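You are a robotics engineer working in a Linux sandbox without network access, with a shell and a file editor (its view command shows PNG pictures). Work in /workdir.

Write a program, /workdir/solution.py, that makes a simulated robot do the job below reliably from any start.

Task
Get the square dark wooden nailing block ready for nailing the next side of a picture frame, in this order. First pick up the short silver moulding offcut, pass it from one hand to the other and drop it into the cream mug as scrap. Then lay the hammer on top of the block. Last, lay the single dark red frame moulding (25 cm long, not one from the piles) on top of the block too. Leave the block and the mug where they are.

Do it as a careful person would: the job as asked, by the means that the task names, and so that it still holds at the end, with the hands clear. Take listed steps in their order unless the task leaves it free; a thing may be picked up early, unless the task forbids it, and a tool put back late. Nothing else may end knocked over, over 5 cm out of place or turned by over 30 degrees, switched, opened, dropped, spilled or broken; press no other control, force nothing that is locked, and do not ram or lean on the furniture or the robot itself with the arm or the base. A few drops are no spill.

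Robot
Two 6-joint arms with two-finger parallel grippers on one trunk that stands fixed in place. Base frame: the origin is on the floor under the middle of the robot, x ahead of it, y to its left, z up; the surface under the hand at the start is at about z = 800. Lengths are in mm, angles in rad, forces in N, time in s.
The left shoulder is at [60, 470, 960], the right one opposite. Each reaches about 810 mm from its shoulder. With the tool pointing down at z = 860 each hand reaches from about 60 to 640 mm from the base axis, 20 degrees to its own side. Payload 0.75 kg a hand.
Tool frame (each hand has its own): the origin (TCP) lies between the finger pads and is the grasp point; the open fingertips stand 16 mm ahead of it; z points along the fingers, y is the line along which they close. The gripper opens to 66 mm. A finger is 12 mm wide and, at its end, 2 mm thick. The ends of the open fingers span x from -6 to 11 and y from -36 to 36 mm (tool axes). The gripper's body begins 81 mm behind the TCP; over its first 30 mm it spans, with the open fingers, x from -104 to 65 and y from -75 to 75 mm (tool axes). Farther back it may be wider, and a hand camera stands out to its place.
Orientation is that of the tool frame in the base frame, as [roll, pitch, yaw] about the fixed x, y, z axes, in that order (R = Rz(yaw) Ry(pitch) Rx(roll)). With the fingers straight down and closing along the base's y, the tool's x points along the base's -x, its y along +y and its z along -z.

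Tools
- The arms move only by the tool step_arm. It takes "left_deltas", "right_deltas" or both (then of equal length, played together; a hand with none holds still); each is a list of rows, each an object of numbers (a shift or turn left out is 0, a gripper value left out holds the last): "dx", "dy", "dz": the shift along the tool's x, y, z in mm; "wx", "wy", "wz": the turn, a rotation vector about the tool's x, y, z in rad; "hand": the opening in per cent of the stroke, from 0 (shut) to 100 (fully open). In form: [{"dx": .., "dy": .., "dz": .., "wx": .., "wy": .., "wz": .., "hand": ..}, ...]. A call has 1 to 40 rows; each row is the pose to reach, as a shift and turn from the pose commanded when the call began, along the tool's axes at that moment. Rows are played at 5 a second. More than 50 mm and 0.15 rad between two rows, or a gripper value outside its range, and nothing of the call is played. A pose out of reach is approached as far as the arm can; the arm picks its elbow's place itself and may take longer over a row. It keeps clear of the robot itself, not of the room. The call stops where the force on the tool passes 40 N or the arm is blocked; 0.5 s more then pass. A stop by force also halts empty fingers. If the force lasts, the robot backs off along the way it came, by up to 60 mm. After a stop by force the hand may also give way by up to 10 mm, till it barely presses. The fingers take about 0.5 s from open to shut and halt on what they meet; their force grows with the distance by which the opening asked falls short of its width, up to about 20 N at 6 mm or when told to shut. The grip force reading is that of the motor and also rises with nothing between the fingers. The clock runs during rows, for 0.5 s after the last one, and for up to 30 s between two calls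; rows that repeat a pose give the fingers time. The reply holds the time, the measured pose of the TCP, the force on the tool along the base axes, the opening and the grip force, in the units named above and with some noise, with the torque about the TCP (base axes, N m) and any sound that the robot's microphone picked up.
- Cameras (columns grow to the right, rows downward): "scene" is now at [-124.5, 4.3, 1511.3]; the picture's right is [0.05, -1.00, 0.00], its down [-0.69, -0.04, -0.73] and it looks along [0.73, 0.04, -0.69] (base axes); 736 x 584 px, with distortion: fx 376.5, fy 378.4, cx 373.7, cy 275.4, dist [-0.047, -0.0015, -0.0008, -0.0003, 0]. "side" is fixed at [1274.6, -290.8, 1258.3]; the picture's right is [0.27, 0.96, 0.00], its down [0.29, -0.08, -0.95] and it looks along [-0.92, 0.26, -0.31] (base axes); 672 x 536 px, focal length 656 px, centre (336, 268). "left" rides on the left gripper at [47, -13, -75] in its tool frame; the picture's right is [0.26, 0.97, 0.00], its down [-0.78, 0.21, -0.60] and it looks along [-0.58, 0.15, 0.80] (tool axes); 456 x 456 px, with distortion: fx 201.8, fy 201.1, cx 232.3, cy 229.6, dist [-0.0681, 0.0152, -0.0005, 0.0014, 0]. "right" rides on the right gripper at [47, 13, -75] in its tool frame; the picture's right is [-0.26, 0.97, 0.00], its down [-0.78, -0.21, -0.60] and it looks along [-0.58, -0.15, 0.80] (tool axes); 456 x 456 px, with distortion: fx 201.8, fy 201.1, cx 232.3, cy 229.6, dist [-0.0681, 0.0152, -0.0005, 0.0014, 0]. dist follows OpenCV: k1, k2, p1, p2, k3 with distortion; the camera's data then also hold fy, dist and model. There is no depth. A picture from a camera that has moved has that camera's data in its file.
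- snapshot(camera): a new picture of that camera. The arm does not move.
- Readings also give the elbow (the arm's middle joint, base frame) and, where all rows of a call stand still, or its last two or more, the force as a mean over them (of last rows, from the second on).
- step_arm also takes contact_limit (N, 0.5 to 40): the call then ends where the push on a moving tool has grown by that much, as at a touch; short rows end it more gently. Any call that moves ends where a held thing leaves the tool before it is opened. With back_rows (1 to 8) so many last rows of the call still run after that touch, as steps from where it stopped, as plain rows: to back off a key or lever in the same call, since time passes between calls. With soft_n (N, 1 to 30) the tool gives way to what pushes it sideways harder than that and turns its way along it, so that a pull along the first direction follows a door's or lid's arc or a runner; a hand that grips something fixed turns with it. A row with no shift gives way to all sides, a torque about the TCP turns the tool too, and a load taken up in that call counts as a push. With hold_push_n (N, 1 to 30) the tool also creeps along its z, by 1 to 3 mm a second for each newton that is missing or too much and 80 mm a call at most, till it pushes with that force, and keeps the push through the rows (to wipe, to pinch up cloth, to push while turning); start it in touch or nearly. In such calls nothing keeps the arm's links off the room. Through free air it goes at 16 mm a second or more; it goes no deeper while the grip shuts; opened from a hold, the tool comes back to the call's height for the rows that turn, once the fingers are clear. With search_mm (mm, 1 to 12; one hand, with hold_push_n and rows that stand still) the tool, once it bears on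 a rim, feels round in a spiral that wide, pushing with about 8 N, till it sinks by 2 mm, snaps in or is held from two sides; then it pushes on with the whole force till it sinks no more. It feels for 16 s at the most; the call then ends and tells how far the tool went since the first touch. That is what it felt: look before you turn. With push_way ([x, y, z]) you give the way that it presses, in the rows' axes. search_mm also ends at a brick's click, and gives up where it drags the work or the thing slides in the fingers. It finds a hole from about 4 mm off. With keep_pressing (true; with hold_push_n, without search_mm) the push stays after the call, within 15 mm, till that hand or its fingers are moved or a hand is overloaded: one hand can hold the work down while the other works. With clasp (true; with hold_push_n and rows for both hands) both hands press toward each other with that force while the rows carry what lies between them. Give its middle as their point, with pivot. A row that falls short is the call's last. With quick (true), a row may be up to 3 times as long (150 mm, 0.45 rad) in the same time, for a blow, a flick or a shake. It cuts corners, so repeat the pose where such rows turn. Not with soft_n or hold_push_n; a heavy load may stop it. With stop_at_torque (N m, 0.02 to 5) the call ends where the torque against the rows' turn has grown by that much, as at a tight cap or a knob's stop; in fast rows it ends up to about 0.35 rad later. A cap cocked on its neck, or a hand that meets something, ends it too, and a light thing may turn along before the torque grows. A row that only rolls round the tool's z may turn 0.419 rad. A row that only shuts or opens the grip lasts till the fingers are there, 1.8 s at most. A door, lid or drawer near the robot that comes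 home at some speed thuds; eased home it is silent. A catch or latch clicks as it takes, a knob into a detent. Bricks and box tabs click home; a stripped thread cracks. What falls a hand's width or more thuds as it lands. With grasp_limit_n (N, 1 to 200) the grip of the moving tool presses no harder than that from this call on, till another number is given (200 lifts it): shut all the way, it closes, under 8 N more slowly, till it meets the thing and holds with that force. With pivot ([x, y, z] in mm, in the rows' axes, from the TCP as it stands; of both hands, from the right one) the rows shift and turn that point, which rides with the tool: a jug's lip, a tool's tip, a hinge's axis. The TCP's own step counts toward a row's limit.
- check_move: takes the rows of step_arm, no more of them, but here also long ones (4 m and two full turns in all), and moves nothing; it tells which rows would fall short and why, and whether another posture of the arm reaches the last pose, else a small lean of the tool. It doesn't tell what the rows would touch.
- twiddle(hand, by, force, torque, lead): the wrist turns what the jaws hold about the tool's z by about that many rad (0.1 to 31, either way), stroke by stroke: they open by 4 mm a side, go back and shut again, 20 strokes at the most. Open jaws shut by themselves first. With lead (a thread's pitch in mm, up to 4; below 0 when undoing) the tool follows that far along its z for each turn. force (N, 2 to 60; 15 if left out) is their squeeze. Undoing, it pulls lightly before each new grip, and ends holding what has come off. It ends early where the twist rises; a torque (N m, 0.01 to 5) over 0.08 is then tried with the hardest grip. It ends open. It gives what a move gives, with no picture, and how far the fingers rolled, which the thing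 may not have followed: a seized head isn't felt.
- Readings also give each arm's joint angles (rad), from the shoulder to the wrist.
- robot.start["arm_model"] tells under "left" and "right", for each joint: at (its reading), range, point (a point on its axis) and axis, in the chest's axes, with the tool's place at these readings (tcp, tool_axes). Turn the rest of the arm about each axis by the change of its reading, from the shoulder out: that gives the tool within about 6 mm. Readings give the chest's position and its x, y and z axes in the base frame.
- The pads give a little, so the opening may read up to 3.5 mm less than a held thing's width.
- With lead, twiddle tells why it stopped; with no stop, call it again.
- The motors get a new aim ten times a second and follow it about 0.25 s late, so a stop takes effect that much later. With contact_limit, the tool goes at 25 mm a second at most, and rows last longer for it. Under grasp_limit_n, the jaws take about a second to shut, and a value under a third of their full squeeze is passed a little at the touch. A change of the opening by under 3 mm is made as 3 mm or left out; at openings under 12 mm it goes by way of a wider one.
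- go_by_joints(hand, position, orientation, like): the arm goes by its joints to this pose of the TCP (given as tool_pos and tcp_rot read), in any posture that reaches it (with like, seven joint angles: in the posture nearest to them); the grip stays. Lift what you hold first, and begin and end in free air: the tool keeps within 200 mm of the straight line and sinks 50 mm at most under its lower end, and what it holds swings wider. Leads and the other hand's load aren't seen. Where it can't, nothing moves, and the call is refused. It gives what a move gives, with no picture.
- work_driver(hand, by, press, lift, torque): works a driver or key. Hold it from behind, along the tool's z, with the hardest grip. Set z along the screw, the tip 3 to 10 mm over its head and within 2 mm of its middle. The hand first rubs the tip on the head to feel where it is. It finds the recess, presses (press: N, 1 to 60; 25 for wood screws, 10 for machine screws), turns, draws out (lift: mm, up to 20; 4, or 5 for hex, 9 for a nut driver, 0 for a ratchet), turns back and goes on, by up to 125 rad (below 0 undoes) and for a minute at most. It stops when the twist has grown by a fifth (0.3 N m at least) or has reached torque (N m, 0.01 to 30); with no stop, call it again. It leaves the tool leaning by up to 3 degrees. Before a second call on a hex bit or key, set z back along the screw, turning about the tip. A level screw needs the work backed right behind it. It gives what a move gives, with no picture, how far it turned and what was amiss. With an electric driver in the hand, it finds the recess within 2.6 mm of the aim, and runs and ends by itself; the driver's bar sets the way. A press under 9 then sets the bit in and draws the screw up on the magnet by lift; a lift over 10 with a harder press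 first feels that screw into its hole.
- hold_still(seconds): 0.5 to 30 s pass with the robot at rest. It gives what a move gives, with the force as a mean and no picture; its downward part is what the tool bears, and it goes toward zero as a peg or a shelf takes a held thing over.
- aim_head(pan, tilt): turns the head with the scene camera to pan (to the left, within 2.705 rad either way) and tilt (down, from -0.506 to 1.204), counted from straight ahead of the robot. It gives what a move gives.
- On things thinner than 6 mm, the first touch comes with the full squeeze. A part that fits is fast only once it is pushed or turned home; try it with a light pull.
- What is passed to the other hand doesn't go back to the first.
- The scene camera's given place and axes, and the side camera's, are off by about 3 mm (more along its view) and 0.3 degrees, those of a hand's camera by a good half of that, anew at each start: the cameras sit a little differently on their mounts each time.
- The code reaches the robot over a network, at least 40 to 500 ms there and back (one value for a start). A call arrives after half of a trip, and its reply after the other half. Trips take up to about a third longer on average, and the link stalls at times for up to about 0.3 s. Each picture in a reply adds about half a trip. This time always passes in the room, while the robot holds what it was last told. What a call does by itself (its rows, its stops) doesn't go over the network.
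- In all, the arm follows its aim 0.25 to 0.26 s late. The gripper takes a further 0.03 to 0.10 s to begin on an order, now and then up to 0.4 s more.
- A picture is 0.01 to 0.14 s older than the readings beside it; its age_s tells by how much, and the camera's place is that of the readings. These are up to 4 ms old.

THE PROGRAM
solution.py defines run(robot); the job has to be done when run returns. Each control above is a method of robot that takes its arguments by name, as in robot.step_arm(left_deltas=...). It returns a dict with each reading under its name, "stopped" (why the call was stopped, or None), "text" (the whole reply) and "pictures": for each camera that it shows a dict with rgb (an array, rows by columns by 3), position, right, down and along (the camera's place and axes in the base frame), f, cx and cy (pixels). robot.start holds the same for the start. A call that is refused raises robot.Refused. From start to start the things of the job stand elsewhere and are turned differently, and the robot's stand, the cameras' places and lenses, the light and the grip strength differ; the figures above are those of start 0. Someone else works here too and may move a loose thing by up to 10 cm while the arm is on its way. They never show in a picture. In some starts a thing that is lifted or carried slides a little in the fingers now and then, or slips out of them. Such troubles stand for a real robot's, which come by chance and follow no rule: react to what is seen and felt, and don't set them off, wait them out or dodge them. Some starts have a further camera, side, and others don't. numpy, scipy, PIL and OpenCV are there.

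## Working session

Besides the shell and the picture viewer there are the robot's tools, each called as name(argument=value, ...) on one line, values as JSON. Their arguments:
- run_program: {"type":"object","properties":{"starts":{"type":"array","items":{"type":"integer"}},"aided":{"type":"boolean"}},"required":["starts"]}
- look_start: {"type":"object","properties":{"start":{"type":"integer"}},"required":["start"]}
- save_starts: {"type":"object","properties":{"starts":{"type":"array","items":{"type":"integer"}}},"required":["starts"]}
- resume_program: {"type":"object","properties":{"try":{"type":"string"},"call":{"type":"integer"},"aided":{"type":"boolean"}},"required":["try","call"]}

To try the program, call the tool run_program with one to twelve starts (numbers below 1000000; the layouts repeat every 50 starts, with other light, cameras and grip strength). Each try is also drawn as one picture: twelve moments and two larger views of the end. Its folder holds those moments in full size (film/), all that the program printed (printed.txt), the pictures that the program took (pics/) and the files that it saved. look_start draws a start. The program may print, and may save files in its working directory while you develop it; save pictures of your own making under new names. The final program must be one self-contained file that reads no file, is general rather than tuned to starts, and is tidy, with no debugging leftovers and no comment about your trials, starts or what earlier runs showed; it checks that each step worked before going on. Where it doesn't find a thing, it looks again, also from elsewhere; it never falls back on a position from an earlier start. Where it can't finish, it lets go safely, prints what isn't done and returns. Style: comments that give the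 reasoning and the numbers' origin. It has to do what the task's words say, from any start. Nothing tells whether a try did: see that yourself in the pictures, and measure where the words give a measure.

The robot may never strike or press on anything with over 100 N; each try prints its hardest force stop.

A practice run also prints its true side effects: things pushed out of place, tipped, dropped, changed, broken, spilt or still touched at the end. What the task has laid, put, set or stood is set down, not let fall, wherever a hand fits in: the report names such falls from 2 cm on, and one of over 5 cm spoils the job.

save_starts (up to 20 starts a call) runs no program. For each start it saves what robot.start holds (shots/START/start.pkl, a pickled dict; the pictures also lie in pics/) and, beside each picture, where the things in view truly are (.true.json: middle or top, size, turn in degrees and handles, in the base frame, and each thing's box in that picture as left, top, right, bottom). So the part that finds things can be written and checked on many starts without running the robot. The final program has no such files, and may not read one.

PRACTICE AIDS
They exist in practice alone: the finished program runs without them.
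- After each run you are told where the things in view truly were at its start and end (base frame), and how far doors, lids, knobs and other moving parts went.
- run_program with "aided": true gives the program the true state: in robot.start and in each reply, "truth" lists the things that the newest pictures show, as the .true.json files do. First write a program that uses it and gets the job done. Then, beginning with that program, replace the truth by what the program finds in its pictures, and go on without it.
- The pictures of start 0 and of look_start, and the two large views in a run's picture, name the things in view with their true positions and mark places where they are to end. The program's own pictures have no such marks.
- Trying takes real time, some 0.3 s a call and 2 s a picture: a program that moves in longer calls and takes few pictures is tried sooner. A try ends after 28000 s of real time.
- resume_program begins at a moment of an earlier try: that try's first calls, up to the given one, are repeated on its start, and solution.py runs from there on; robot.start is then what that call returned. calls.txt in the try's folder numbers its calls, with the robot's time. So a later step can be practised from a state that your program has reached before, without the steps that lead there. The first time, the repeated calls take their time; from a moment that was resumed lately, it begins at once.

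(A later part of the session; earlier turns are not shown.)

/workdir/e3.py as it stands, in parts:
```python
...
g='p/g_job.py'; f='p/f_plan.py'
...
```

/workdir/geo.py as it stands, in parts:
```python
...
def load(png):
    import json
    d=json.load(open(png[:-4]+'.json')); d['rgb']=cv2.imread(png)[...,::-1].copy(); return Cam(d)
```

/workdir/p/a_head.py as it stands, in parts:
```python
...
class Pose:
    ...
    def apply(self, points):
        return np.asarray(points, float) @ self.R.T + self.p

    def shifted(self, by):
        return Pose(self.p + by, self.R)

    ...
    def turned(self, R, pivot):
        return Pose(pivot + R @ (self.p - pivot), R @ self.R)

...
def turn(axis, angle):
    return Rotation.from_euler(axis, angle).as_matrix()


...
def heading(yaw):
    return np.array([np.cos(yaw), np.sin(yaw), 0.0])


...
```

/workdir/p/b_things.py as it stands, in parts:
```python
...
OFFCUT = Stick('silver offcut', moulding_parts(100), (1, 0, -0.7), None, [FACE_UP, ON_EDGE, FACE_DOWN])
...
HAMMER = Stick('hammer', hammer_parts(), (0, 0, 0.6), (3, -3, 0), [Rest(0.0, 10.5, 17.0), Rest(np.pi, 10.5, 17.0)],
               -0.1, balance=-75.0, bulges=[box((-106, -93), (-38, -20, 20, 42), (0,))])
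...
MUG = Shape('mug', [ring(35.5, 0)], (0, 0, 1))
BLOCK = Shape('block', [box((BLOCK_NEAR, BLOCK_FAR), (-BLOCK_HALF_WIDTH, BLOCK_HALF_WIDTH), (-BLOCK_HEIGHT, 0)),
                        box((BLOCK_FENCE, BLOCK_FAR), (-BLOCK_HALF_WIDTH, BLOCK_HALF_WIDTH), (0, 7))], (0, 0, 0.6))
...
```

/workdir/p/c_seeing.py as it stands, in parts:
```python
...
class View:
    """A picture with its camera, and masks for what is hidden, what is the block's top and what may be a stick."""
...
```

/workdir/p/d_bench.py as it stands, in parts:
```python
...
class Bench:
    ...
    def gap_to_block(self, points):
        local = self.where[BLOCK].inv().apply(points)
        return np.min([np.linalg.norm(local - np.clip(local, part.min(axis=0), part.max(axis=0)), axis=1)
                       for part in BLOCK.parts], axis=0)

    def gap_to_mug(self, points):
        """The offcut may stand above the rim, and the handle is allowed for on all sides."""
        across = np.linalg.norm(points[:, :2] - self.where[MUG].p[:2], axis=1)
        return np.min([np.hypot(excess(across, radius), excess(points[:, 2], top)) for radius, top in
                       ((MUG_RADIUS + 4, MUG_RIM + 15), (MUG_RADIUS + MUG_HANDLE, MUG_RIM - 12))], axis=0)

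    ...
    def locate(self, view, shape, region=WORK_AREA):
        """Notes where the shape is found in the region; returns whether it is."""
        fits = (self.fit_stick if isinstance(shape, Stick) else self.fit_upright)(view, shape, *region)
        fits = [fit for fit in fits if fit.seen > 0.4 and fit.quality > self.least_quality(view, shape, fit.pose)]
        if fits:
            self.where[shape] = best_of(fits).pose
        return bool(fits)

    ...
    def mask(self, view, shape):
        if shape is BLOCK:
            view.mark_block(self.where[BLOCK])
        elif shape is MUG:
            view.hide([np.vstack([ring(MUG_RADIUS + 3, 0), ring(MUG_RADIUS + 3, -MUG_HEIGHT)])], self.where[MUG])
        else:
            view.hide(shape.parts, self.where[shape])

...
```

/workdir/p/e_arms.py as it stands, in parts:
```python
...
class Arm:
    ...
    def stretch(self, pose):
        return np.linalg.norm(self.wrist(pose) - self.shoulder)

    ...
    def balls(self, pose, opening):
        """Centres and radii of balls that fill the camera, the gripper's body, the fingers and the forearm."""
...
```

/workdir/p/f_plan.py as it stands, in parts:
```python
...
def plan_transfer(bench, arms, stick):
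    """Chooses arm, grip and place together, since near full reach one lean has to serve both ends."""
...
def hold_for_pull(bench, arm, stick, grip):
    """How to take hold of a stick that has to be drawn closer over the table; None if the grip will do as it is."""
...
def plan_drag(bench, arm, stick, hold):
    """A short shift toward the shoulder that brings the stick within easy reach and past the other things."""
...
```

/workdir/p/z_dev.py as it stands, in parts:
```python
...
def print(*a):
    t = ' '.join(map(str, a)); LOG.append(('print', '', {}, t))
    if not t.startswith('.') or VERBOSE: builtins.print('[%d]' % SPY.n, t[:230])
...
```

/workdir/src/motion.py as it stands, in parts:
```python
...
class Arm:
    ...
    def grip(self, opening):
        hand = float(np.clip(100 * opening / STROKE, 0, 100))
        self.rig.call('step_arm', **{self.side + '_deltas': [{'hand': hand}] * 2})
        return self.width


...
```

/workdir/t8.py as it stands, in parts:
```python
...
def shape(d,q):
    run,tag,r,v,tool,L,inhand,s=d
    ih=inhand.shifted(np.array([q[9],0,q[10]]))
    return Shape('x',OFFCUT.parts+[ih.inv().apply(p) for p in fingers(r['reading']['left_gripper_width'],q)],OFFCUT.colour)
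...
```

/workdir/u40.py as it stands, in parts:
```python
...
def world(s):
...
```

run_program(starts=[180,230,280,172,222,272,136,137,138,139])

```text
start 180: the program ran to its end; ended at 264 s after 164 calls; force stops 0; side effects: none; picture: runs/027_start180/film.png
truly, at the start (base frame, mm): silver moulding offcut middle [356.0, 434.0, 809.0], turned 158.0 degrees; mug middle [334.0, -356.0, 847.0], turned -88.0 degrees; hammer middle [583.0, -209.0, 810.0], turned -88.0 degrees; nailing block top [522.0, 50.0, 830.0], turned -91.0 degrees; twenty-five centimetre red frame moulding middle [370.0, 155.0, 809.0], turned -87.0 degrees; nailing block middle [530.0, 50.0, 818.0], turned -90.0 degrees; drill speed switch middle [423.0, -537.0, 826.0], slid to 0.0 (shut 0.0, open 10.0); cordless drill middle [423.0, -610.0, 825.0], turned -3.0 degrees; drill clutch ring middle [487.0, -568.0, 825.0], turned to -0.0 degrees (shut 0.0, open 288.0)
truly, at the end (base frame, mm): silver moulding offcut middle [328.0, -329.0, 837.0], turned -57.0 degrees; mug middle [334.0, -356.0, 847.0], turned -88.0 degrees; hammer middle [483.0, -4.0, 840.0], turned -164.0 degrees; nailing block top [524.0, 47.0, 830.0], turned -91.0 degrees; twenty-five centimetre red frame moulding middle [487.0, 104.0, 839.0], turned 12.0 degrees; drill speed switch middle [423.0, -537.0, 826.0], slid to 0.0 (shut 0.0, open 10.0); cordless drill middle [423.0, -610.0, 825.0], turned -3.0 degrees; charcoal picture frame middle [294.0, -624.0, 827.0], turned -92.0 degrees; drill trigger middle [448.0, -608.0, 825.0], slid to -0.0 (shut 0.0, open 8.0); black picture frame middle [292.0, -622.0, 809.0], turned -90.0 degrees; drill clutch ring middle [487.0, -568.0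, 825.0], turned to -0.0 degrees (shut 0.0, open 288.0); drill chuck middle [520.0, -570.0, 824.0], turned to -0.0 degrees (shut 0.0, open 360.0); rear battery catch middle [385.0, -699.0, 826.0], turned to -0.0 degrees (shut 0.0, open 10.0); drill battery middle [414.0, -699.0, 825.0], turned -3.0 degrees; black spacer strip middle [566.0, -671.0, 803.0], turned -161.0 degrees; black spacer strip middle [581.0, -655.0, 803.0], turned -161.0 degrees
truly, parts that move: drill speed switch slides from 0 (shut) to 10 (open) mm: 0 at the start, 0 to 0 on the way, 0 at the end; drill clutch ring turns from 0 (shut) to 288 (open) degrees: -0 at the start, -0 to -0 on the way, -0 at the end; drill trigger slides from 0 (shut) to 8 (open) mm: -0 at the start, -0 to -0 on the way, -0 at the end; drill chuck turns from 0 (shut) to 360 (open) degrees: -0 at the start, -0 to -0 on the way, -0 at the end; rear battery catch turns from 0 (shut) to 10 (open) degrees: -0 at the start, -0 to -0 on the way, -0 at the end; front clamp screw turns from 0 (shut) to 1440 (open) degrees: 0 at the start, 0 to 0 on the way, 0 at the end; blue mini drawer slides from 0 (shut) to 88 (open) mm: -0 at the start, -0 to -0 on the way, -0 at the end; front clamp jaw slides from 0 (shut) to 12 (open) mm: 0 at the start, 0 to 0 on the way, 0 at the end
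Done.

start 230: the program ran to its end; ended at 269 s after 143 calls; force stops 0; side effects: none; picture: runs/027_start230/film.png
truly, at the start (base frame, mm): silver moulding offcut middle [356.0, 434.0, 809.0], turned 158.0 degrees; mug middle [334.0, -356.0, 847.0], turned -88.0 degrees; hammer middle [583.0, -209.0, 810.0], turned -88.0 degrees; nailing block top [522.0, 50.0, 830.0], turned -91.0 degrees; twenty-five centimetre red frame moulding middle [370.0, 155.0, 809.0], turned -87.0 degrees; nailing block middle [530.0, 50.0, 818.0], turned -90.0 degrees; drill speed switch middle [423.0, -537.0, 826.0], slid to 0.0 (shut 0.0, open 10.0); drill clutch ring middle [487.0, -568.0, 825.0], turned to -0.0 degrees (shut 0.0, open 288.0); cordless drill middle [423.0, -610.0, 825.0], turned -3.0 degrees
truly, at the end (base frame, mm): silver moulding offcut middle [326.0, -331.0, 838.0], turned -47.0 degrees; mug middle [334.0, -356.0, 847.0], turned -88.0 degrees; hammer middle [490.0, -6.0, 840.0], turned -164.0 degrees; nailing block top [524.0, 49.0, 830.0], turned -90.0 degrees; twenty-five centimetre red frame moulding middle [491.0, 95.0, 839.0], turned 12.0 degrees; drill speed switch middle [423.0, -537.0, 826.0], slid to 0.0 (shut 0.0, open 10.0); cordless drill middle [423.0, -610.0, 825.0], turned -3.0 degrees; charcoal picture frame middle [294.0, -624.0, 827.0], turned -92.0 degrees; drill trigger middle [448.0, -607.0, 825.0], slid to -0.0 (shut 0.0, open 8.0); black picture frame middle [292.0, -622.0, 809.0], turned -90.0 degrees; drill clutch ring middle [487.0, -568.0, 825.0], turned to -0.0 degrees (shut 0.0, open 288.0); drill chuck middle [520.0, -570.0, 824.0], turned to -0.0 degrees (shut 0.0, open 360.0); rear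 battery catch middle [386.0, -699.0, 826.0], turned to -0.0 degrees (shut 0.0, open 10.0); drill battery middle [414.0, -699.0, 825.0], turned -3.0 degrees; black spacer strip middle [566.0, -670.0, 803.0], turned -161.0 degrees; black spacer strip middle [582.0, -655.0, 803.0], turned -161.0 degrees
truly, parts that move: drill speed switch slides from 0 (shut) to 10 (open) mm: 0 at the start, 0 to 0 on the way, 0 at the end; drill clutch ring turns from 0 (shut) to 288 (open) degrees: -0 at the start, -0 to -0 on the way, -0 at the end; drill trigger slides from 0 (shut) to 8 (open) mm: -0 at the start, -0 to -0 on the way, -0 at the end; drill chuck turns from 0 (shut) to 360 (open) degrees: -0 at the start, -0 to -0 on the way, -0 at the end; rear battery catch turns from 0 (shut) to 10 (open) degrees: -0 at the start, -0 to -0 on the way, -0 at the end; front clamp screw turns from 0 (shut) to 1440 (open) degrees: 0 at the start, 0 to 0 on the way, 0 at the end; blue mini drawer slides from 0 (shut) to 88 (open) mm: -0 at the start, -0 to -0 on the way, -0 at the end; front clamp jaw slides from 0 (shut) to 12 (open) mm: 0 at the start, 0 to 0 on the way, 0 at the end
Done.

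start 280: the program ran to its end; ended at 267 s after 153 calls; force stops 0; side effects: none; picture: runs/027_start280/film.png
truly, at the start (base frame, mm): silver moulding offcut middle [356.0, 434.0, 809.0], turned 158.0 degrees; mug middle [334.0, -356.0, 847.0], turned -88.0 degrees; hammer middle [583.0, -209.0, 810.0], turned -88.0 degrees; nailing block top [522.0, 50.0, 830.0], turned -91.0 degrees; twenty-five centimetre red frame moulding middle [370.0, 155.0, 809.0], turned -87.0 degrees; nailing block middle [530.0, 50.0, 818.0], turned -90.0 degrees
truly, at the end (base frame, mm): silver moulding offcut middle [319.0, -330.0, 853.0], turned -48.0 degrees; mug middle [334.0, -356.0, 847.0], turned -88.0 degrees; hammer middle [480.0, -8.0, 840.0], turned -165.0 degrees; nailing block top [522.0, 51.0, 830.0], turned -91.0 degrees; twenty-five centimetre red frame moulding middle [493.0, 112.0, 839.0], turned 11.0 degrees; drill speed switch middle [423.0, -537.0, 826.0], slid to 0.0 (shut 0.0, open 10.0); cordless drill middle [423.0, -610.0, 825.0], turned -3.0 degrees; charcoal picture frame middle [294.0, -624.0, 827.0], turned -92.0 degrees; drill trigger middle [448.0, -607.0, 825.0], slid to -0.0 (shut 0.0, open 8.0); black picture frame middle [292.0, -622.0, 809.0], turned -90.0 degrees; drill clutch ring middle [487.0, -568.0, 825.0], turned to -0.0 degrees (shut 0.0, open 288.0); drill chuck middle [520.0, -570.0, 824.0], turned to -0.0 degrees (shut 0.0, open 360.0); rear battery catch middle [386.0, -699.0, 826.0], turned to -0.0 degrees (shut 0.0, open 10.0); drill battery middle [414.0, -699.0, 825.0], turned -3.0 degrees; front battery catch middle [442.0, -702.0, 825.0], turned to -0.0 degrees (shut 0.0, open 10.0);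 black spacer strip middle [566.0, -670.0, 803.0], turned -161.0 degrees
truly, parts that move: drill speed switch slides from 0 (shut) to 10 (open) mm: 0 at the start, 0 to 0 on the way, 0 at the end; drill trigger slides from 0 (shut) to 8 (open) mm: -0 at the start, -0 to -0 on the way, -0 at the end; drill clutch ring turns from 0 (shut) to 288 (open) degrees: -0 at the start, -0 to -0 on the way, -0 at the end; drill chuck turns from 0 (shut) to 360 (open) degrees: -0 at the start, -0 to -0 on the way, -0 at the end; rear battery catch turns from 0 (shut) to 10 (open) degrees: -0 at the start, -0 to -0 on the way, -0 at the end; front battery catch turns from 0 (shut) to 10 (open) degrees: -0 at the start, -0 to -0 on the way, -0 at the end; front clamp screw turns from 0 (shut) to 1440 (open) degrees: 0 at the start, 0 to 0 on the way, 0 at the end; red mini drawer slides from 0 (shut) to 88 (open) mm: 0 at the start, 0 to 0 on the way, 0 at the end
Done.

start 172: the program ran to its end; ended at 212 s after 137 calls; force stops 0; side effects: none; picture: runs/027_start172/film.png
truly, at the start (base frame, mm): silver moulding offcut middle [241.0, 329.0, 809.0], turned -106.0 degrees; mug middle [275.0, -172.0, 847.0], turned 50.0 degrees; hammer middle [524.0, -279.0, 810.0], turned -72.0 degrees; nailing block top [522.0, 50.0, 830.0], turned -91.0 degrees; twenty-five centimetre red frame moulding middle [472.0, 197.0, 809.0], turned -8.0 degrees; nailing block middle [530.0, 50.0, 818.0], turned -90.0 degrees; drill speed switch middle [423.0, -537.0, 826.0], slid to 0.0 (shut 0.0, open 10.0)
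truly, at the end (base frame, mm): silver moulding offcut middle [260.0, -176.0, 839.0], turned 90.0 degrees; mug middle [276.0, -172.0, 847.0], turned 50.0 degrees; hammer middle [525.0, 21.0, 844.0], turned 14.0 degrees; nailing block top [521.0, 51.0, 830.0], turned -91.0 degrees; twenty-five centimetre red frame moulding middle [476.0, 103.0, 839.0], turned 9.0 degrees; drill speed switch middle [423.0, -537.0, 826.0], slid to 0.0 (shut 0.0, open 10.0); cordless drill middle [423.0, -610.0, 825.0], turned -3.0 degrees; charcoal picture frame middle [294.0, -624.0, 827.0], turned -92.0 degrees; drill trigger middle [448.0, -607.0, 825.0], slid to -0.0 (shut 0.0, open 8.0); black picture frame middle [292.0, -622.0, 809.0], turned -90.0 degrees; drill clutch ring middle [487.0, -568.0, 825.0], turned to -0.0 degrees (shut 0.0, open 288.0); drill chuck middle [520.0, -570.0, 824.0], turned to -0.0 degrees (shut 0.0, open 360.0); rear battery catch middle [386.0, -699.0, 826.0], turned to -0.0 degrees (shut 0.0, open 10.0); drill battery middle [414.0, -699.0, 825.0], turned -3.0 degrees; black spacer strip middle [566.0, -670.0, 803.0], turned -161.0 degrees; black spacer strip middle [582.0, -655.0, 803.0], turned -161.0 degrees
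truly, parts that move: drill speed switch slides from 0 (shut) to 10 (open) mm: 0 at the start, 0 to 0 on the way, 0 at the end; drill trigger slides from 0 (shut) to 8 (open) mm: -0 at the start, -0 to -0 on the way, -0 at the end; drill clutch ring turns from 0 (shut) to 288 (open) degrees: -0 at the start, -0 to -0 on the way, -0 at the end; drill chuck turns from 0 (shut) to 360 (open) degrees: -0 at the start, -0 to -0 on the way, -0 at the end; rear battery catch turns from 0 (shut) to 10 (open) degrees: -0 at the start, -0 to -0 on the way, -0 at the end; front clamp screw turns from 0 (shut) to 1440 (open) degrees: 0 at the start, 0 to 0 on the way, 0 at the end; red mini drawer slides from 0 (shut) to 88 (open) mm: 0 at the start, 0 to 0 on the way, 0 at the end; blue mini drawer slides from 0 (shut) to 88 (open) mm: -0 at the start, -0 to -0 on the way, -0 at the end
Done.

start 222: the program ran to its end; ended at 214 s after 138 calls; force stops 0; side effects: none; picture: runs/027_start222/film.png
truly, at the start (base frame, mm): silver moulding offcut middle [241.0, 329.0, 809.0], turned -106.0 degrees; mug middle [275.0, -172.0, 847.0], turned 50.0 degrees; hammer middle [524.0, -279.0, 810.0], turned -72.0 degrees; nailing block top [522.0, 50.0, 830.0], turned -91.0 degrees; twenty-five centimetre red frame moulding middle [472.0, 197.0, 809.0], turned -8.0 degrees; nailing block middle [530.0, 50.0, 818.0], turned -90.0 degrees
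truly, at the end (base frame, mm): silver moulding offcut middle [266.0, -170.0, 854.0], turned 64.0 degrees; mug middle [275.0, -172.0, 847.0], turned 50.0 degrees; hammer middle [519.0, 20.0, 840.0], turned 14.0 degrees; nailing block top [522.0, 49.0, 830.0], turned -91.0 degrees; twenty-five centimetre red frame moulding middle [475.0, 104.0, 839.0], turned 9.0 degrees; drill speed switch middle [423.0, -537.0, 826.0], slid to 0.0 (shut 0.0, open 10.0); cordless drill middle [423.0, -610.0, 825.0], turned -3.0 degrees; charcoal picture frame middle [294.0, -624.0, 827.0], turned -92.0 degrees; drill trigger middle [448.0, -608.0, 825.0], slid to -0.0 (shut 0.0, open 8.0); black picture frame middle [292.0, -622.0, 809.0], turned -90.0 degrees; drill clutch ring middle [487.0, -568.0, 825.0], turned to -0.0 degrees (shut 0.0, open 288.0); drill chuck middle [520.0, -570.0, 824.0], turned to -0.0 degrees (shut 0.0, open 360.0); rear battery catch middle [385.0, -699.0, 826.0], turned to -0.0 degrees (shut 0.0, open 10.0); drill battery middle [414.0, -699.0, 825.0], turned -3.0 degrees; black spacer strip middle [566.0, -671.0, 803.0], turned -161.0 degrees; black spacer strip middle [581.0, -655.0, 803.0], turned -161.0 degrees
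truly, parts that move: drill speed switch slides from 0 (shut) to 10 (open) mm: 0 at the start, 0 to 0 on the way, 0 at the end; drill trigger slides from 0 (shut) to 8 (open) mm: -0 at the start, -0 to -0 on the way, -0 at the end; drill clutch ring turns from 0 (shut) to 288 (open) degrees: -0 at the start, -0 to -0 on the way, -0 at the end; drill chuck turns from 0 (shut) to 360 (open) degrees: -0 at the start, -0 to -0 on the way, -0 at the end; rear battery catch turns from 0 (shut) to 10 (open) degrees: -0 at the start, -0 to -0 on the way, -0 at the end; front clamp screw turns from 0 (shut) to 1440 (open) degrees: 0 at the start, 0 to 0 on the way, 0 at the end; red mini drawer slides from 0 (shut) to 88 (open) mm: 0 at the start, 0 to 0 on the way, 0 at the end; blue mini drawer slides from 0 (shut) to 88 (open) mm: -0 at the start, -0 to -0 on the way, -0 at the end
Done.

start 272: the program ran to its end; ended at 285 s after 178 calls; force stops 0; side effects: none; picture: runs/027_start272/film.png
truly, at the start (base frame, mm): silver moulding offcut middle [241.0, 329.0, 809.0], turned -106.0 degrees; mug middle [275.0, -172.0, 847.0], turned 50.0 degrees; hammer middle [524.0, -279.0, 810.0], turned -72.0 degrees; nailing block top [522.0, 50.0, 830.0], turned -91.0 degrees; twenty-five centimetre red frame moulding middle [472.0, 197.0, 809.0], turned -8.0 degrees; nailing block middle [530.0, 50.0, 818.0], turned -90.0 degrees
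truly, at the end (base frame, mm): silver moulding offcut middle [258.0, -194.0, 837.0], turned 58.0 degrees; mug middle [275.0, -172.0, 847.0], turned 50.0 degrees; hammer middle [529.0, 32.0, 844.0], turned 15.0 degrees; nailing block top [522.0, 50.0, 830.0], turned -91.0 degrees; twenty-five centimetre red frame moulding middle [480.0, 112.0, 839.0], turned 4.0 degrees; drill speed switch middle [423.0, -537.0, 826.0], slid to 0.0 (shut 0.0, open 10.0); cordless drill middle [423.0, -610.0, 825.0], turned -3.0 degrees; charcoal picture frame middle [294.0, -624.0, 827.0], turned -92.0 degrees; drill trigger middle [448.0, -607.0, 825.0], slid to -0.0 (shut 0.0, open 8.0); black picture frame middle [292.0, -622.0, 809.0], turned -90.0 degrees; drill clutch ring middle [487.0, -568.0, 825.0], turned to -0.0 degrees (shut 0.0, open 288.0); drill chuck middle [520.0, -570.0, 824.0], turned to -0.0 degrees (shut 0.0, open 360.0); rear battery catch middle [386.0, -699.0, 826.0], turned to -0.0 degrees (shut 0.0, open 10.0); drill battery middle [414.0, -699.0, 825.0], turned -3.0 degrees; black spacer strip middle [566.0, -670.0, 803.0], turned -161.0 degrees; black spacer strip middle [582.0, -655.0, 803.0], turned -161.0 degrees
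truly, parts that move: drill speed switch slides from 0 (shut) to 10 (open) mm: 0 at the start, 0 to 0 on the way, 0 at the end; drill trigger slides from 0 (shut) to 8 (open) mm: -0 at the start, -0 to -0 on the way, -0 at the end; drill clutch ring turns from 0 (shut) to 288 (open) degrees: -0 at the start, -0 to -0 on the way, -0 at the end; drill chuck turns from 0 (shut) to 360 (open) degrees: -0 at the start, -0 to -0 on the way, -0 at the end; rear battery catch turns from 0 (shut) to 10 (open) degrees: -0 at the start, -0 to -0 on the way, -0 at the end; front clamp screw turns from 0 (shut) to 1440 (open) degrees: 0 at the start, 0 to 0 on the way, 0 at the end; red mini drawer slides from 0 (shut) to 88 (open) mm: 0 at the start, 0 to 0 on the way, 0 at the end; blue mini drawer slides from 0 (shut) to 88 (open) mm: -0 at the start, -0 to -0 on the way, -0 at the end
Setback: the silver offcut is not where it was seen.
Setback: the red moulding has been moved.
Done.

start 136: the program ran to its end; ended at 236 s after 130 calls; force stops 0; side effects: none; picture: runs/027_start136/film.png
truly, at the start (base frame, mm): silver moulding offcut middle [397.0, 257.0, 809.0], turned 96.0 degrees; mug middle [362.0, -185.0, 847.0], turned -88.0 degrees; hammer middle [587.0, -325.0, 810.0], turned -46.0 degrees; nailing block top [572.0, 50.0, 830.0], turned -91.0 degrees; twenty-five centimetre red frame moulding middle [580.0, 323.0, 809.0], turned 140.0 degrees; nailing block middle [580.0, 50.0, 818.0], turned -90.0 degrees
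truly, at the end (base frame, mm): silver moulding offcut middle [353.0, -174.0, 837.0], turned 48.0 degrees; mug middle [362.0, -185.0, 847.0], turned -88.0 degrees; hammer middle [566.0, 37.0, 840.0], turned 15.0 degrees; nailing block top [570.0, 50.0, 830.0], turned -91.0 degrees; twenty-five centimetre red frame moulding middle [528.0, 118.0, 839.0], turned -172.0 degrees; charcoal picture frame middle [344.0, -624.0, 827.0], turned -92.0 degrees; drill speed switch middle [473.0, -537.0, 826.0], slid to 0.0 (shut 0.0, open 10.0); black picture frame middle [342.0, -622.0, 809.0], turned -90.0 degrees; cordless drill middle [473.0, -610.0, 825.0], turned -3.0 degrees; drill trigger middle [498.0, -608.0, 825.0], slid to -0.0 (shut 0.0, open 8.0); drill clutch ring middle [537.0, -568.0, 825.0], turned to -0.0 degrees (shut 0.0, open 288.0); rear battery catch middle [435.0, -699.0, 826.0], turned to -0.0 degrees (shut 0.0, open 10.0); drill chuck middle [570.0, -570.0, 824.0], turned to -0.0 degrees (shut 0.0, open 360.0); drill battery middle [464.0, -699.0, 825.0], turned -3.0 degrees; black spacer strip middle [616.0, -671.0, 803.0], turned -161.0 degrees; black spacer strip middle [611.0, -683.0, 803.0], turned -161.0 degrees
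truly, parts that move: drill speed switch slides from 0 (shut) to 10 (open) mm: 0 at the start, 0 to 0 on the way, 0 at the end; drill trigger slides from 0 (shut) to 8 (open) mm: -0 at the start, -0 to -0 on the way, -0 at the end; drill clutch ring turns from 0 (shut) to 288 (open) degrees: -0 at the start, -0 to -0 on the way, -0 at the end; rear battery catch turns from 0 (shut) to 10 (open) degrees: -0 at the start, -0 to -0 on the way, -0 at the end; drill chuck turns from 0 (shut) to 360 (open) degrees: -0 at the start, -0 to -0 on the way, -0 at the end; front clamp screw turns from 0 (shut) to 1440 (open) degrees: 0 at the start, 0 to 0 on the way, 0 at the end; blue mini drawer slides from 0 (shut) to 88 (open) mm: -0 at the start, -0 to -0 on the way, -0 at the end; red mini drawer slides from 0 (shut) to 88 (open) mm: 0 at the start, 0 to 0 on the way, 0 at the end
Setback: the red moulding is not where it was seen.
Done.

start 137: the program ran to its end; ended at 324 s after 187 calls; force stops 1, the hardest at 40 N; side effects: none; picture: runs/027_start137/film.png
truly, at the start (base frame, mm): silver moulding offcut middle [373.0, 480.0, 809.0], turned 126.0 degrees; mug middle [433.0, -196.0, 847.0], turned 175.0 degrees; hammer middle [686.0, -232.0, 810.0], turned -29.0 degrees; nailing block top [522.0, 100.0, 830.0], turned -91.0 degrees; twenty-five centimetre red frame moulding middle [593.0, 311.0, 809.0], turned 177.0 degrees; nailing block middle [530.0, 100.0, 818.0], turned -90.0 degrees
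truly, at the end (base frame, mm): silver moulding offcut middle [428.0, -191.0, 838.0], turned -28.0 degrees; mug middle [420.0, -197.0, 847.0], turned -176.0 degrees; hammer middle [531.0, 79.0, 844.0], turned 15.0 degrees; nailing block top [523.0, 100.0, 830.0], turned -91.0 degrees; twenty-five centimetre red frame moulding middle [489.0, 159.0, 839.0], turned -173.0 degrees; drill speed switch middle [423.0, -487.0, 826.0], slid to 0.0 (shut 0.0, open 10.0); charcoal picture frame middle [294.0, -574.0, 827.0], turned -92.0 degrees; cordless drill middle [423.0, -560.0, 825.0], turned -3.0 degrees; black picture frame middle [292.0, -572.0, 809.0], turned -90.0 degrees; drill trigger middle [448.0, -557.0, 825.0], slid to -0.0 (shut 0.0, open 8.0); drill clutch ring middle [487.0, -518.0, 825.0], turned to -0.0 degrees (shut 0.0, open 288.0); rear battery catch middle [386.0, -649.0, 826.0], turned to -0.0 degrees (shut 0.0, open 10.0); drill battery middle [414.0, -649.0, 825.0], turned -3.0 degrees; drill chuck middle [520.0, -520.0, 824.0], turned to -0.0 degrees (shut 0.0, open 360.0); front battery catch middle [442.0, -652.0, 825.0], turned to -0.0 degrees (shut 0.0, open 10.0); bronze water bottle middle [555.0, -742.0, 919.0], turned -90.0 degrees
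truly, parts that move: drill speed switch slides from 0 (shut) to 10 (open) mm: 0 at the start, 0 to 0 on the way, 0 at the end; drill trigger slides from 0 (shut) to 8 (open) mm: -0 at the start, -0 to -0 on the way, -0 at the end; drill clutch ring turns from 0 (shut) to 288 (open) degrees: -0 at the start, -0 to -0 on the way, -0 at the end; rear battery catch turns from 0 (shut) to 10 (open) degrees: -0 at the start, -0 to -0 on the way, -0 at the end; drill chuck turns from 0 (shut) to 360 (open) degrees: -0 at the start, -0 to -0 on the way, -0 at the end; front battery catch turns from 0 (shut) to 10 (open) degrees: -0 at the start, -0 to -0 on the way, -0 at the end; front clamp screw turns from 0 (shut) to 1440 (open) degrees: 0 at the start, 0 to 0 on the way, 0 at the end; red mini drawer slides from 0 (shut) to 88 (open) mm: 0 at the start, 0 to 0 on the way, 0 at the end
Setback: the hammer is not where it was seen.
Setback: stopped in row 2 (right hand): the force on the tool passed its limit at 40 N (the readings are from after the stop); the commanded pose is now the measured one.
Setback: the fingers did not close on the hammer as planned.
Setback: an arm fell short.
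Done.

start 138: the program ran to its end; ended at 220 s after 137 calls; force stops 0; side effects: none; picture: runs/027_start138/film.png
truly, at the start (base frame, mm): silver moulding offcut middle [378.0, 240.0, 809.0], turned -118.0 degrees; mug middle [406.0, -423.0, 847.0], turned 4.0 degrees; hammer middle [631.0, -332.0, 810.0], turned -28.0 degrees; nailing block top [572.0, 0.0, 830.0], turned -91.0 degrees; twenty-five centimetre red frame moulding middle [569.0, 258.0, 809.0], turned -114.0 degrees; nailing block middle [580.0, 0.0, 818.0], turned -90.0 degrees; drill speed switch middle [473.0, -587.0, 826.0], slid to 0.0 (shut 0.0, open 10.0)
truly, at the end (base frame, mm): silver moulding offcut middle [393.0, -415.0, 837.0], turned 54.0 degrees; mug middle [406.0, -423.0, 847.0], turned 4.0 degrees; hammer middle [572.0, -10.0, 840.0], turned 14.0 degrees; nailing block top [573.0, -2.0, 830.0], turned -91.0 degrees; twenty-five centimetre red frame moulding middle [529.0, 67.0, 839.0], turned -174.0 degrees; drill speed switch middle [473.0, -587.0, 826.0], slid to 0.0 (shut 0.0, open 10.0); charcoal picture frame middle [344.0, -674.0, 827.0], turned -92.0 degrees; cordless drill middle [473.0, -660.0, 825.0], turned -3.0 degrees; black picture frame middle [342.0, -672.0, 809.0], turned -90.0 degrees; drill trigger middle [498.0, -658.0, 825.0], slid to -0.0 (shut 0.0, open 8.0); drill clutch ring middle [537.0, -618.0, 825.0], turned to -0.0 degrees (shut 0.0, open 288.0); drill chuck middle [570.0, -620.0, 824.0], turned to -0.0 degrees (shut 0.0, open 360.0); rear battery catch middle [435.0, -749.0, 826.0], turned to -0.0 degrees (shut 0.0, open 10.0); drill battery middle [464.0, -749.0, 825.0], turned -3.0 degrees; front clamp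 screw middle [558.0, 710.0, 823.0], turned to 0.0 degrees (shut 0.0, open 1440.0); flat-nose pliers middle [402.0, 810.0, 807.0], turned -90.0 degrees
truly, parts that move: drill speed switch slides from 0 (shut) to 10 (open) mm: 0 at the start, 0 to 0 on the way, 0 at the end; drill trigger slides from 0 (shut) to 8 (open) mm: -0 at the start, -0 to -0 on the way, -0 at the end; drill clutch ring turns from 0 (shut) to 288 (open) degrees: -0 at the start, -0 to -0 on the way, -0 at the end; drill chuck turns from 0 (shut) to 360 (open) degrees: -0 at the start, -0 to -0 on the way, -0 at the end; rear battery catch turns from 0 (shut) to 10 (open) degrees: -0 at the start, -0 to -0 on the way, -0 at the end; front clamp jaw slides from 0 (shut) to 12 (open) mm: 0 at the start, 0 to 0 on the way, 0 at the end; front clamp screw turns from 0 (shut) to 1440 (open) degrees: 0 at the start, 0 to 0 on the way, 0 at the end; blue mini drawer slides from 0 (shut) to 88 (open) mm: -0 at the start, -0 to -0 on the way, -0 at the end
Setback: the silver offcut has been moved.
Done.

start 139: the program ran to its end; ended at 243 s after 156 calls; force stops 0; side effects: none; picture: runs/027_start139/film.png
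truly, at the start (base frame, mm): silver moulding offcut middle [272.0, 269.0, 809.0], turned -123.0 degrees; mug middle [362.0, -269.0, 847.0], turned -73.0 degrees; hammer middle [593.0, -305.0, 810.0], turned -55.0 degrees; nailing block top [522.0, 0.0, 830.0], turned -91.0 degrees; twenty-five centimetre red frame moulding middle [519.0, 250.0, 809.0], turned -1.0 degrees; nailing block middle [530.0, 0.0, 818.0], turned -90.0 degrees
truly, at the end (base frame, mm): silver moulding offcut middle [364.0, -260.0, 837.0], turned -55.0 degrees; mug middle [362.0, -269.0, 847.0], turned -73.0 degrees; hammer middle [541.0, -24.0, 844.0], turned 12.0 degrees; nailing block top [523.0, -2.0, 830.0], turned -90.0 degrees; twenty-five centimetre red frame moulding middle [493.0, 56.0, 839.0], turned 2.0 degrees; drill speed switch middle [423.0, -587.0, 826.0], slid to 0.0 (shut 0.0, open 10.0); cordless drill middle [423.0, -660.0, 825.0], turned -3.0 degrees; charcoal picture frame middle [294.0, -674.0, 827.0], turned -92.0 degrees; drill clutch ring middle [487.0, -618.0, 825.0], turned to -0.0 degrees (shut 0.0, open 288.0); drill trigger middle [448.0, -657.0, 825.0], slid to -0.0 (shut 0.0, open 8.0); black picture frame middle [292.0, -672.0, 809.0], turned -90.0 degrees; drill chuck middle [520.0, -620.0, 824.0], turned to -0.0 degrees (shut 0.0, open 360.0); rear battery catch middle [386.0, -749.0, 826.0], turned to -0.0 degrees (shut 0.0, open 10.0); drill battery middle [414.0, -749.0, 825.0], turned -3.0 degrees; front clamp screw middle [508.0, 710.0, 823.0], turned to 0.0 degrees (shut 0.0, open 1440.0); front clamp jaw middle [560.0, 710.0, 821.0], slid to 0.0 (shut 0.0, open 12.0)
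truly, parts that move: drill speed switch slides from 0 (shut) to 10 (open) mm: 0 at the start, 0 to 0 on the way, 0 at the end; drill clutch ring turns from 0 (shut) to 288 (open) degrees: -0 at the start, -0 to -0 on the way, -0 at the end; drill trigger slides from 0 (shut) to 8 (open) mm: -0 at the start, -0 to -0 on the way, -0 at the end; drill chuck turns from 0 (shut) to 360 (open) degrees: -0 at the start, -0 to -0 on the way, -0 at the end; rear battery catch turns from 0 (shut) to 10 (open) degrees: -0 at the start, -0 to -0 on the way, -0 at the end; front clamp screw turns from 0 (shut) to 1440 (open) degrees: 0 at the start, 0 to 0 on the way, 0 at the end; front clamp jaw slides from 0 (shut) to 12 (open) mm: 0 at the start, 0 to 0 on the way, 0 at the end; red mini drawer slides from 0 (shut) to 88 (open) mm: 0 at the start, 0 to 0 on the way, 0 at the end
Setback: the red moulding slipped in the left hand.
Setback: the red moulding has been moved.
Done.
```

```bash
cd /workdir && ls runs/027_start137/pics/*.png | xargs -n1 basename | tr '\n' ' '; echo; awk '{printf "%s:%s:%s ", $1,$2,substr($4,1,4)}' runs/027_start137/calls.txt | cut -d' ' -f60-170; cat > pm.py <<'E'
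import sys,cv2,numpy as np
d='runs/'+sys.argv[1]+'/pics/'; cols=int(sys.argv[2]); t=[]
for n in sys.argv[3:]:
    im=cv2.imread(d+n+'.png')
    if 'scene' in n: h,w=im.shape[:2]; im=im[int(h*.25):int(h*.70),int(w*.38):int(w*.74)]
    im=cv2.resize(im,(330,330),interpolation=cv2.INTER_AREA if 'scene' not in n else cv2.INTER_CUBIC); cv2.putText(im,n,(4,18),0,0.6,(0,0,255),2); t.append(im)
while len(t)%cols: t.append(np.zeros_like(t[0]))
cv2.imwrite('v/m.png',np.vstack([np.hstack(t[i:i+cols]) for i in range(0,len(t),cols)]))
E
```

```text
000_left.png 000_right.png 000_scene.png 000_side.png 004_scene.png 007_left.png 009_left.png 011_left.png 014_left.png 029_right.png 036_right.png 041_right.png 050_right.png 054_right.png 077_scene.png 080_right.png 082_right.png 085_right.png 091_scene.png 094_right.png 096_right.png 112_scene.png 114_right.png 117_right.png 120_right.png 128_scene.png 130_right.png 133_right.png 136_right.png 149_scene.png 152_scene.png 154_scene.png 157_right.png 160_right.png 163_right.png 174_scene.png 187_scene.png 189_left.png 191_left.png 194_left.png 196_left.png 204_scene.png 218_scene.png 
60:98.8:aim_ 61:99.0:snap 62:106.8:step 63:107.0:snap 64:109.5:step 65:109.6:snap 66:111.3:step 67:112.4:step 68:112.5:snap 69:115.2:step 70:119.5:step 71:120.7:aim_ 72:120.8:snap 73:129.3:step 74:129.4:snap 75:132.1:step 76:132.2:snap 77:134.1:step 78:135.4:step 79:136.7:step 80:137.7:step 81:138.8:step 82:140.6:step 83:144.1:step 84:146.6:step 85:148.6:step 86:151.1:step 87:155.0:step 88:156.2:aim_ 89:156.3:snap 90:163.5:step 91:163.7:snap 92:166.2:step 93:166.4:snap 94:168.2:step 95:169.3:step 96:169.5:snap 97:171.0:step 98:172.0:step 99:173.2:step 100:175.9:step 101:179.8:step 102:180.9:aim_ 103:181.1:snap 104:188.2:step 105:188.3:snap 106:190.8:step 107:191.0:snap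 108:192.8:step 109:193.9:step 110:194.1:snap 111:195.6:step 112:196.6:step 113:197.7:step 114:198.8:step 115:200.0:step 116:201.3:step 117:204.0:step 118:205.2:step 119:206.9:step 120:210.6:step 121:211.7:aim_ 122:211.9:snap 123:215.9:step 124:217.2:aim_ 125:217.4:snap 126:222.2:aim_ 127:222.3:snap 128:228.0:step 129:233.0:step 130:233.2:snap 131:235.4:step 132:235.6:snap 133:237.5:step 134:238.5:step 135:238.7:snap 136:240.2:step 137:241.2:step 138:242.3:step 139:243.4:step 140:244.4:step 141:245.7:step 142:248.2:step 143:249.5:step 144:254.0:step 145:254.1:snap 146:255.7:step 147:258.1:step 148:259.4:step 149:260.7:step 150:261.7:step 151:262.8:step 152:264.1:step 153:266.1:step 154:268.4:step 155:273.7:step 156:275.0:aim_ 157:275.2:snap 158:281.5:step 159:281.7:snap 160:284.3:step 161:284.5:snap 162:286.4:step 163:287.4:step 164:287.6:snap 165:289.1:step 166:289.3:snap 167:290.6:step 168:291.7:step 169:293.5:step 170:296.1:step
```

```bash
cd /workdir && python pm.py 027_start137 4 077_scene 085_right 091_scene 096_right 112_scene 120_right 128_scene 136_right 149_scene 154_scene 163_right 187_scene
```

```text
(no output)
```

View /workdir/v/m.png

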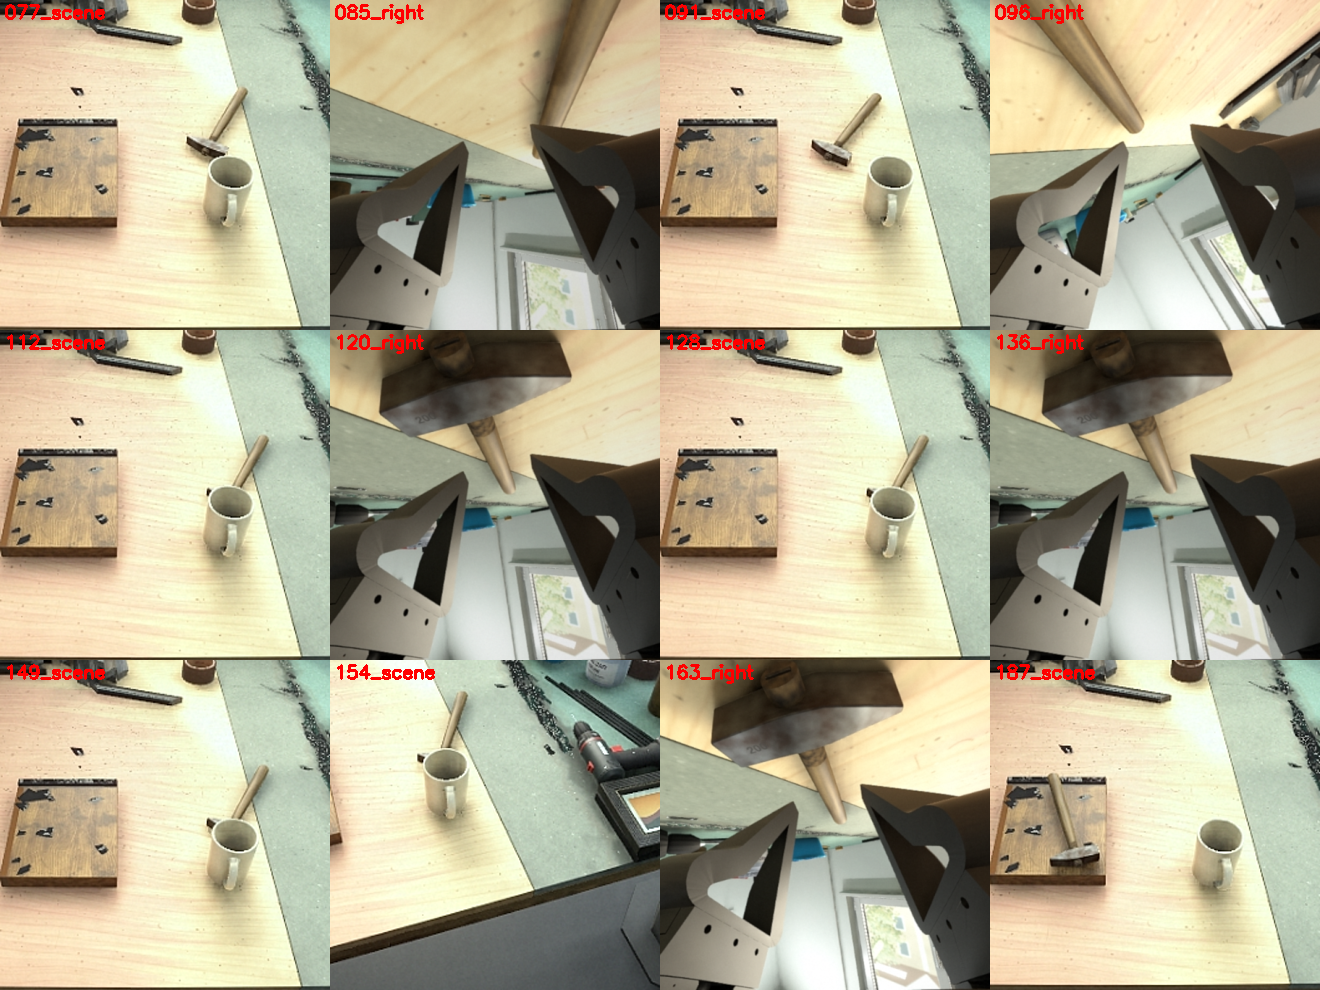

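```bash
cd /workdir && cat > u43.py <<'E'
from u40 import *
from PIL import Image
def pic(run,n):
    d=json.load(open(f'runs/{run}/pics/{n}.json')); d['rgb']=np.array(Image.open(f'runs/{run}/pics/{n}.png').convert('RGB')); return d
def mugclear(b,arm,tool,opening):
    c,r=arm.balls(tool,opening); g=b.gap_to_mug(c)-r; return round(g.min()),int(g.argmin())
if __name__=='__main__':
  j=world(37); b=j.bench; b.where.pop(OFFCUT)
  for n in ('077_scene','091_scene','112_scene','128_scene','154_scene'):
    v=View(pic('027_start137',n))
    for sh in (BLOCK,MUG): b.locate(v,sh); b.mask(v,sh)
    ok=b.locate(v,HAMMER); h=b.where[HAMMER]; t=plan_transfer(b,j.rig.arms,HAMMER)
    tool=t.grip.tool(HAMMER,h); hold=hold_for_pull(b,t.arm,HAMMER,t.grip)
    print(n,ok,h.p.round(),round(np.degrees(h.yaw)),'mug',b.where[MUG].p.round(),t.arm.side,'cost',round(t.cost),'way',t.grip.way,np.degrees(t.grip[2:]).round(),'stretch',round(t.arm.stretch(tool)),'mugclear',mugclear(b,t.arm,tool,46),hold and (hold.opening,plan_drag(b,t.arm,HAMMER,hold).round()))
E
python u43.py
```

```text
077_scene True [ 684. -229.  810.] -29 mug [ 453. -191.  895.] right cost 91 way 1 [35. -4.] stretch 582 mugclear (9, 0) None
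091_scene True [ 668. -160.  810.] -33 mug [ 453. -191.  895.] right cost 140 way 1 [15. 16.] stretch 581 mugclear (-2, 3) (46.0, array([ -51., -120.,   -0.]))
112_scene True [ 618. -260.  810.] -30 mug [ 453. -191.  895.] right cost 179 way 1 [40.  0.] stretch 496 mugclear (-30, 4) None
128_scene True [ 623. -264.  810.] -30 mug [ 450. -195.  895.] right cost 179 way 1 [40.  0.] stretch 497 mugclear (-29, 4) None
154_scene True [ 623. -265.  810.] -30 mug [ 447. -198.  895.] right cost 179 way 1 [40.  0.] stretch 497 mugclear (-27, 4) None
```

```bash
cd /workdir && cat > u44.py <<'E'
# geometric what-if: hammer displaced by up to 100 mm, ideal pulls, final clearance to the mug
from u43 import *
rng=np.random.default_rng(1); res=[]
cases=[]
for s in range(40):
    j=world(s); b=j.bench; b.where.pop(OFFCUT); h0=b.where[HAMMER]; arm=j.rig.arms[1]; got=[]
    for k in range(60):
        d=heading(rng.uniform(0,6.283))*rng.uniform(40,100); h=h0.shifted(d).turned(turn('z',rng.uniform(-.3,.3)),h0.p+d)
        sp=h.apply(HAMMER.spine)
        if b.gap_to_mug(sp).min()<15 or b.gap_to_block(sp).min()<25: continue
        got.append((np.linalg.norm((h.apply(HAMMER.balance)-b.where[MUG].p)[:2]),k,h))
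    got.sort(key=lambda g:g[0])
    if got[2][0]<190: cases.append((s,j,got[2][2])); 
t0=time.time()
for s,j,h in cases:
    b=j.bench; b.where[HAMMER]=h; out=''
    for left in (2,1,0):
        t=plan_transfer(b,j.rig.arms,HAMMER); hold=left and hold_for_pull(b,t.arm,HAMMER,t.grip)
        if not hold: break
        d=plan_drag(b,t.arm,HAMMER,hold)
        out+=' pull(o%d mc%d/%d st%d d%s)'%(hold.opening,mugclear(b,t.arm,hold.tool,hold.opening)[0],min(mugclear(b,t.arm,hold.tool.shifted(d*k),hold.opening)[0] for k in (.33,.67,1)),t.arm.stretch(hold.tool),d[:2].round()); b.where[HAMMER]=b.where[HAMMER].shifted(d)
    tool=t.grip.tool(HAMMER,b.where[HAMMER]); mc=mugclear(b,t.arm,tool,46)[0]; res.append(mc)
    if mc<10 or out: print(s,h.p[:2].round(),round(np.degrees(h.yaw)),t.arm.side[0],'cost',round(t.cost),'mc',mc,out)
print(len(res),'cases; negative',sum(r<0 for r in res),'time',time.time()-t0)
E
python u44.py
```

```text
5 [ 554. -211.] 25 r cost 123 mc 0 
37 [ 653. -193.] -31 r cost 141 mc -17 
25 cases; negative 1 time 32.61946225166321
```

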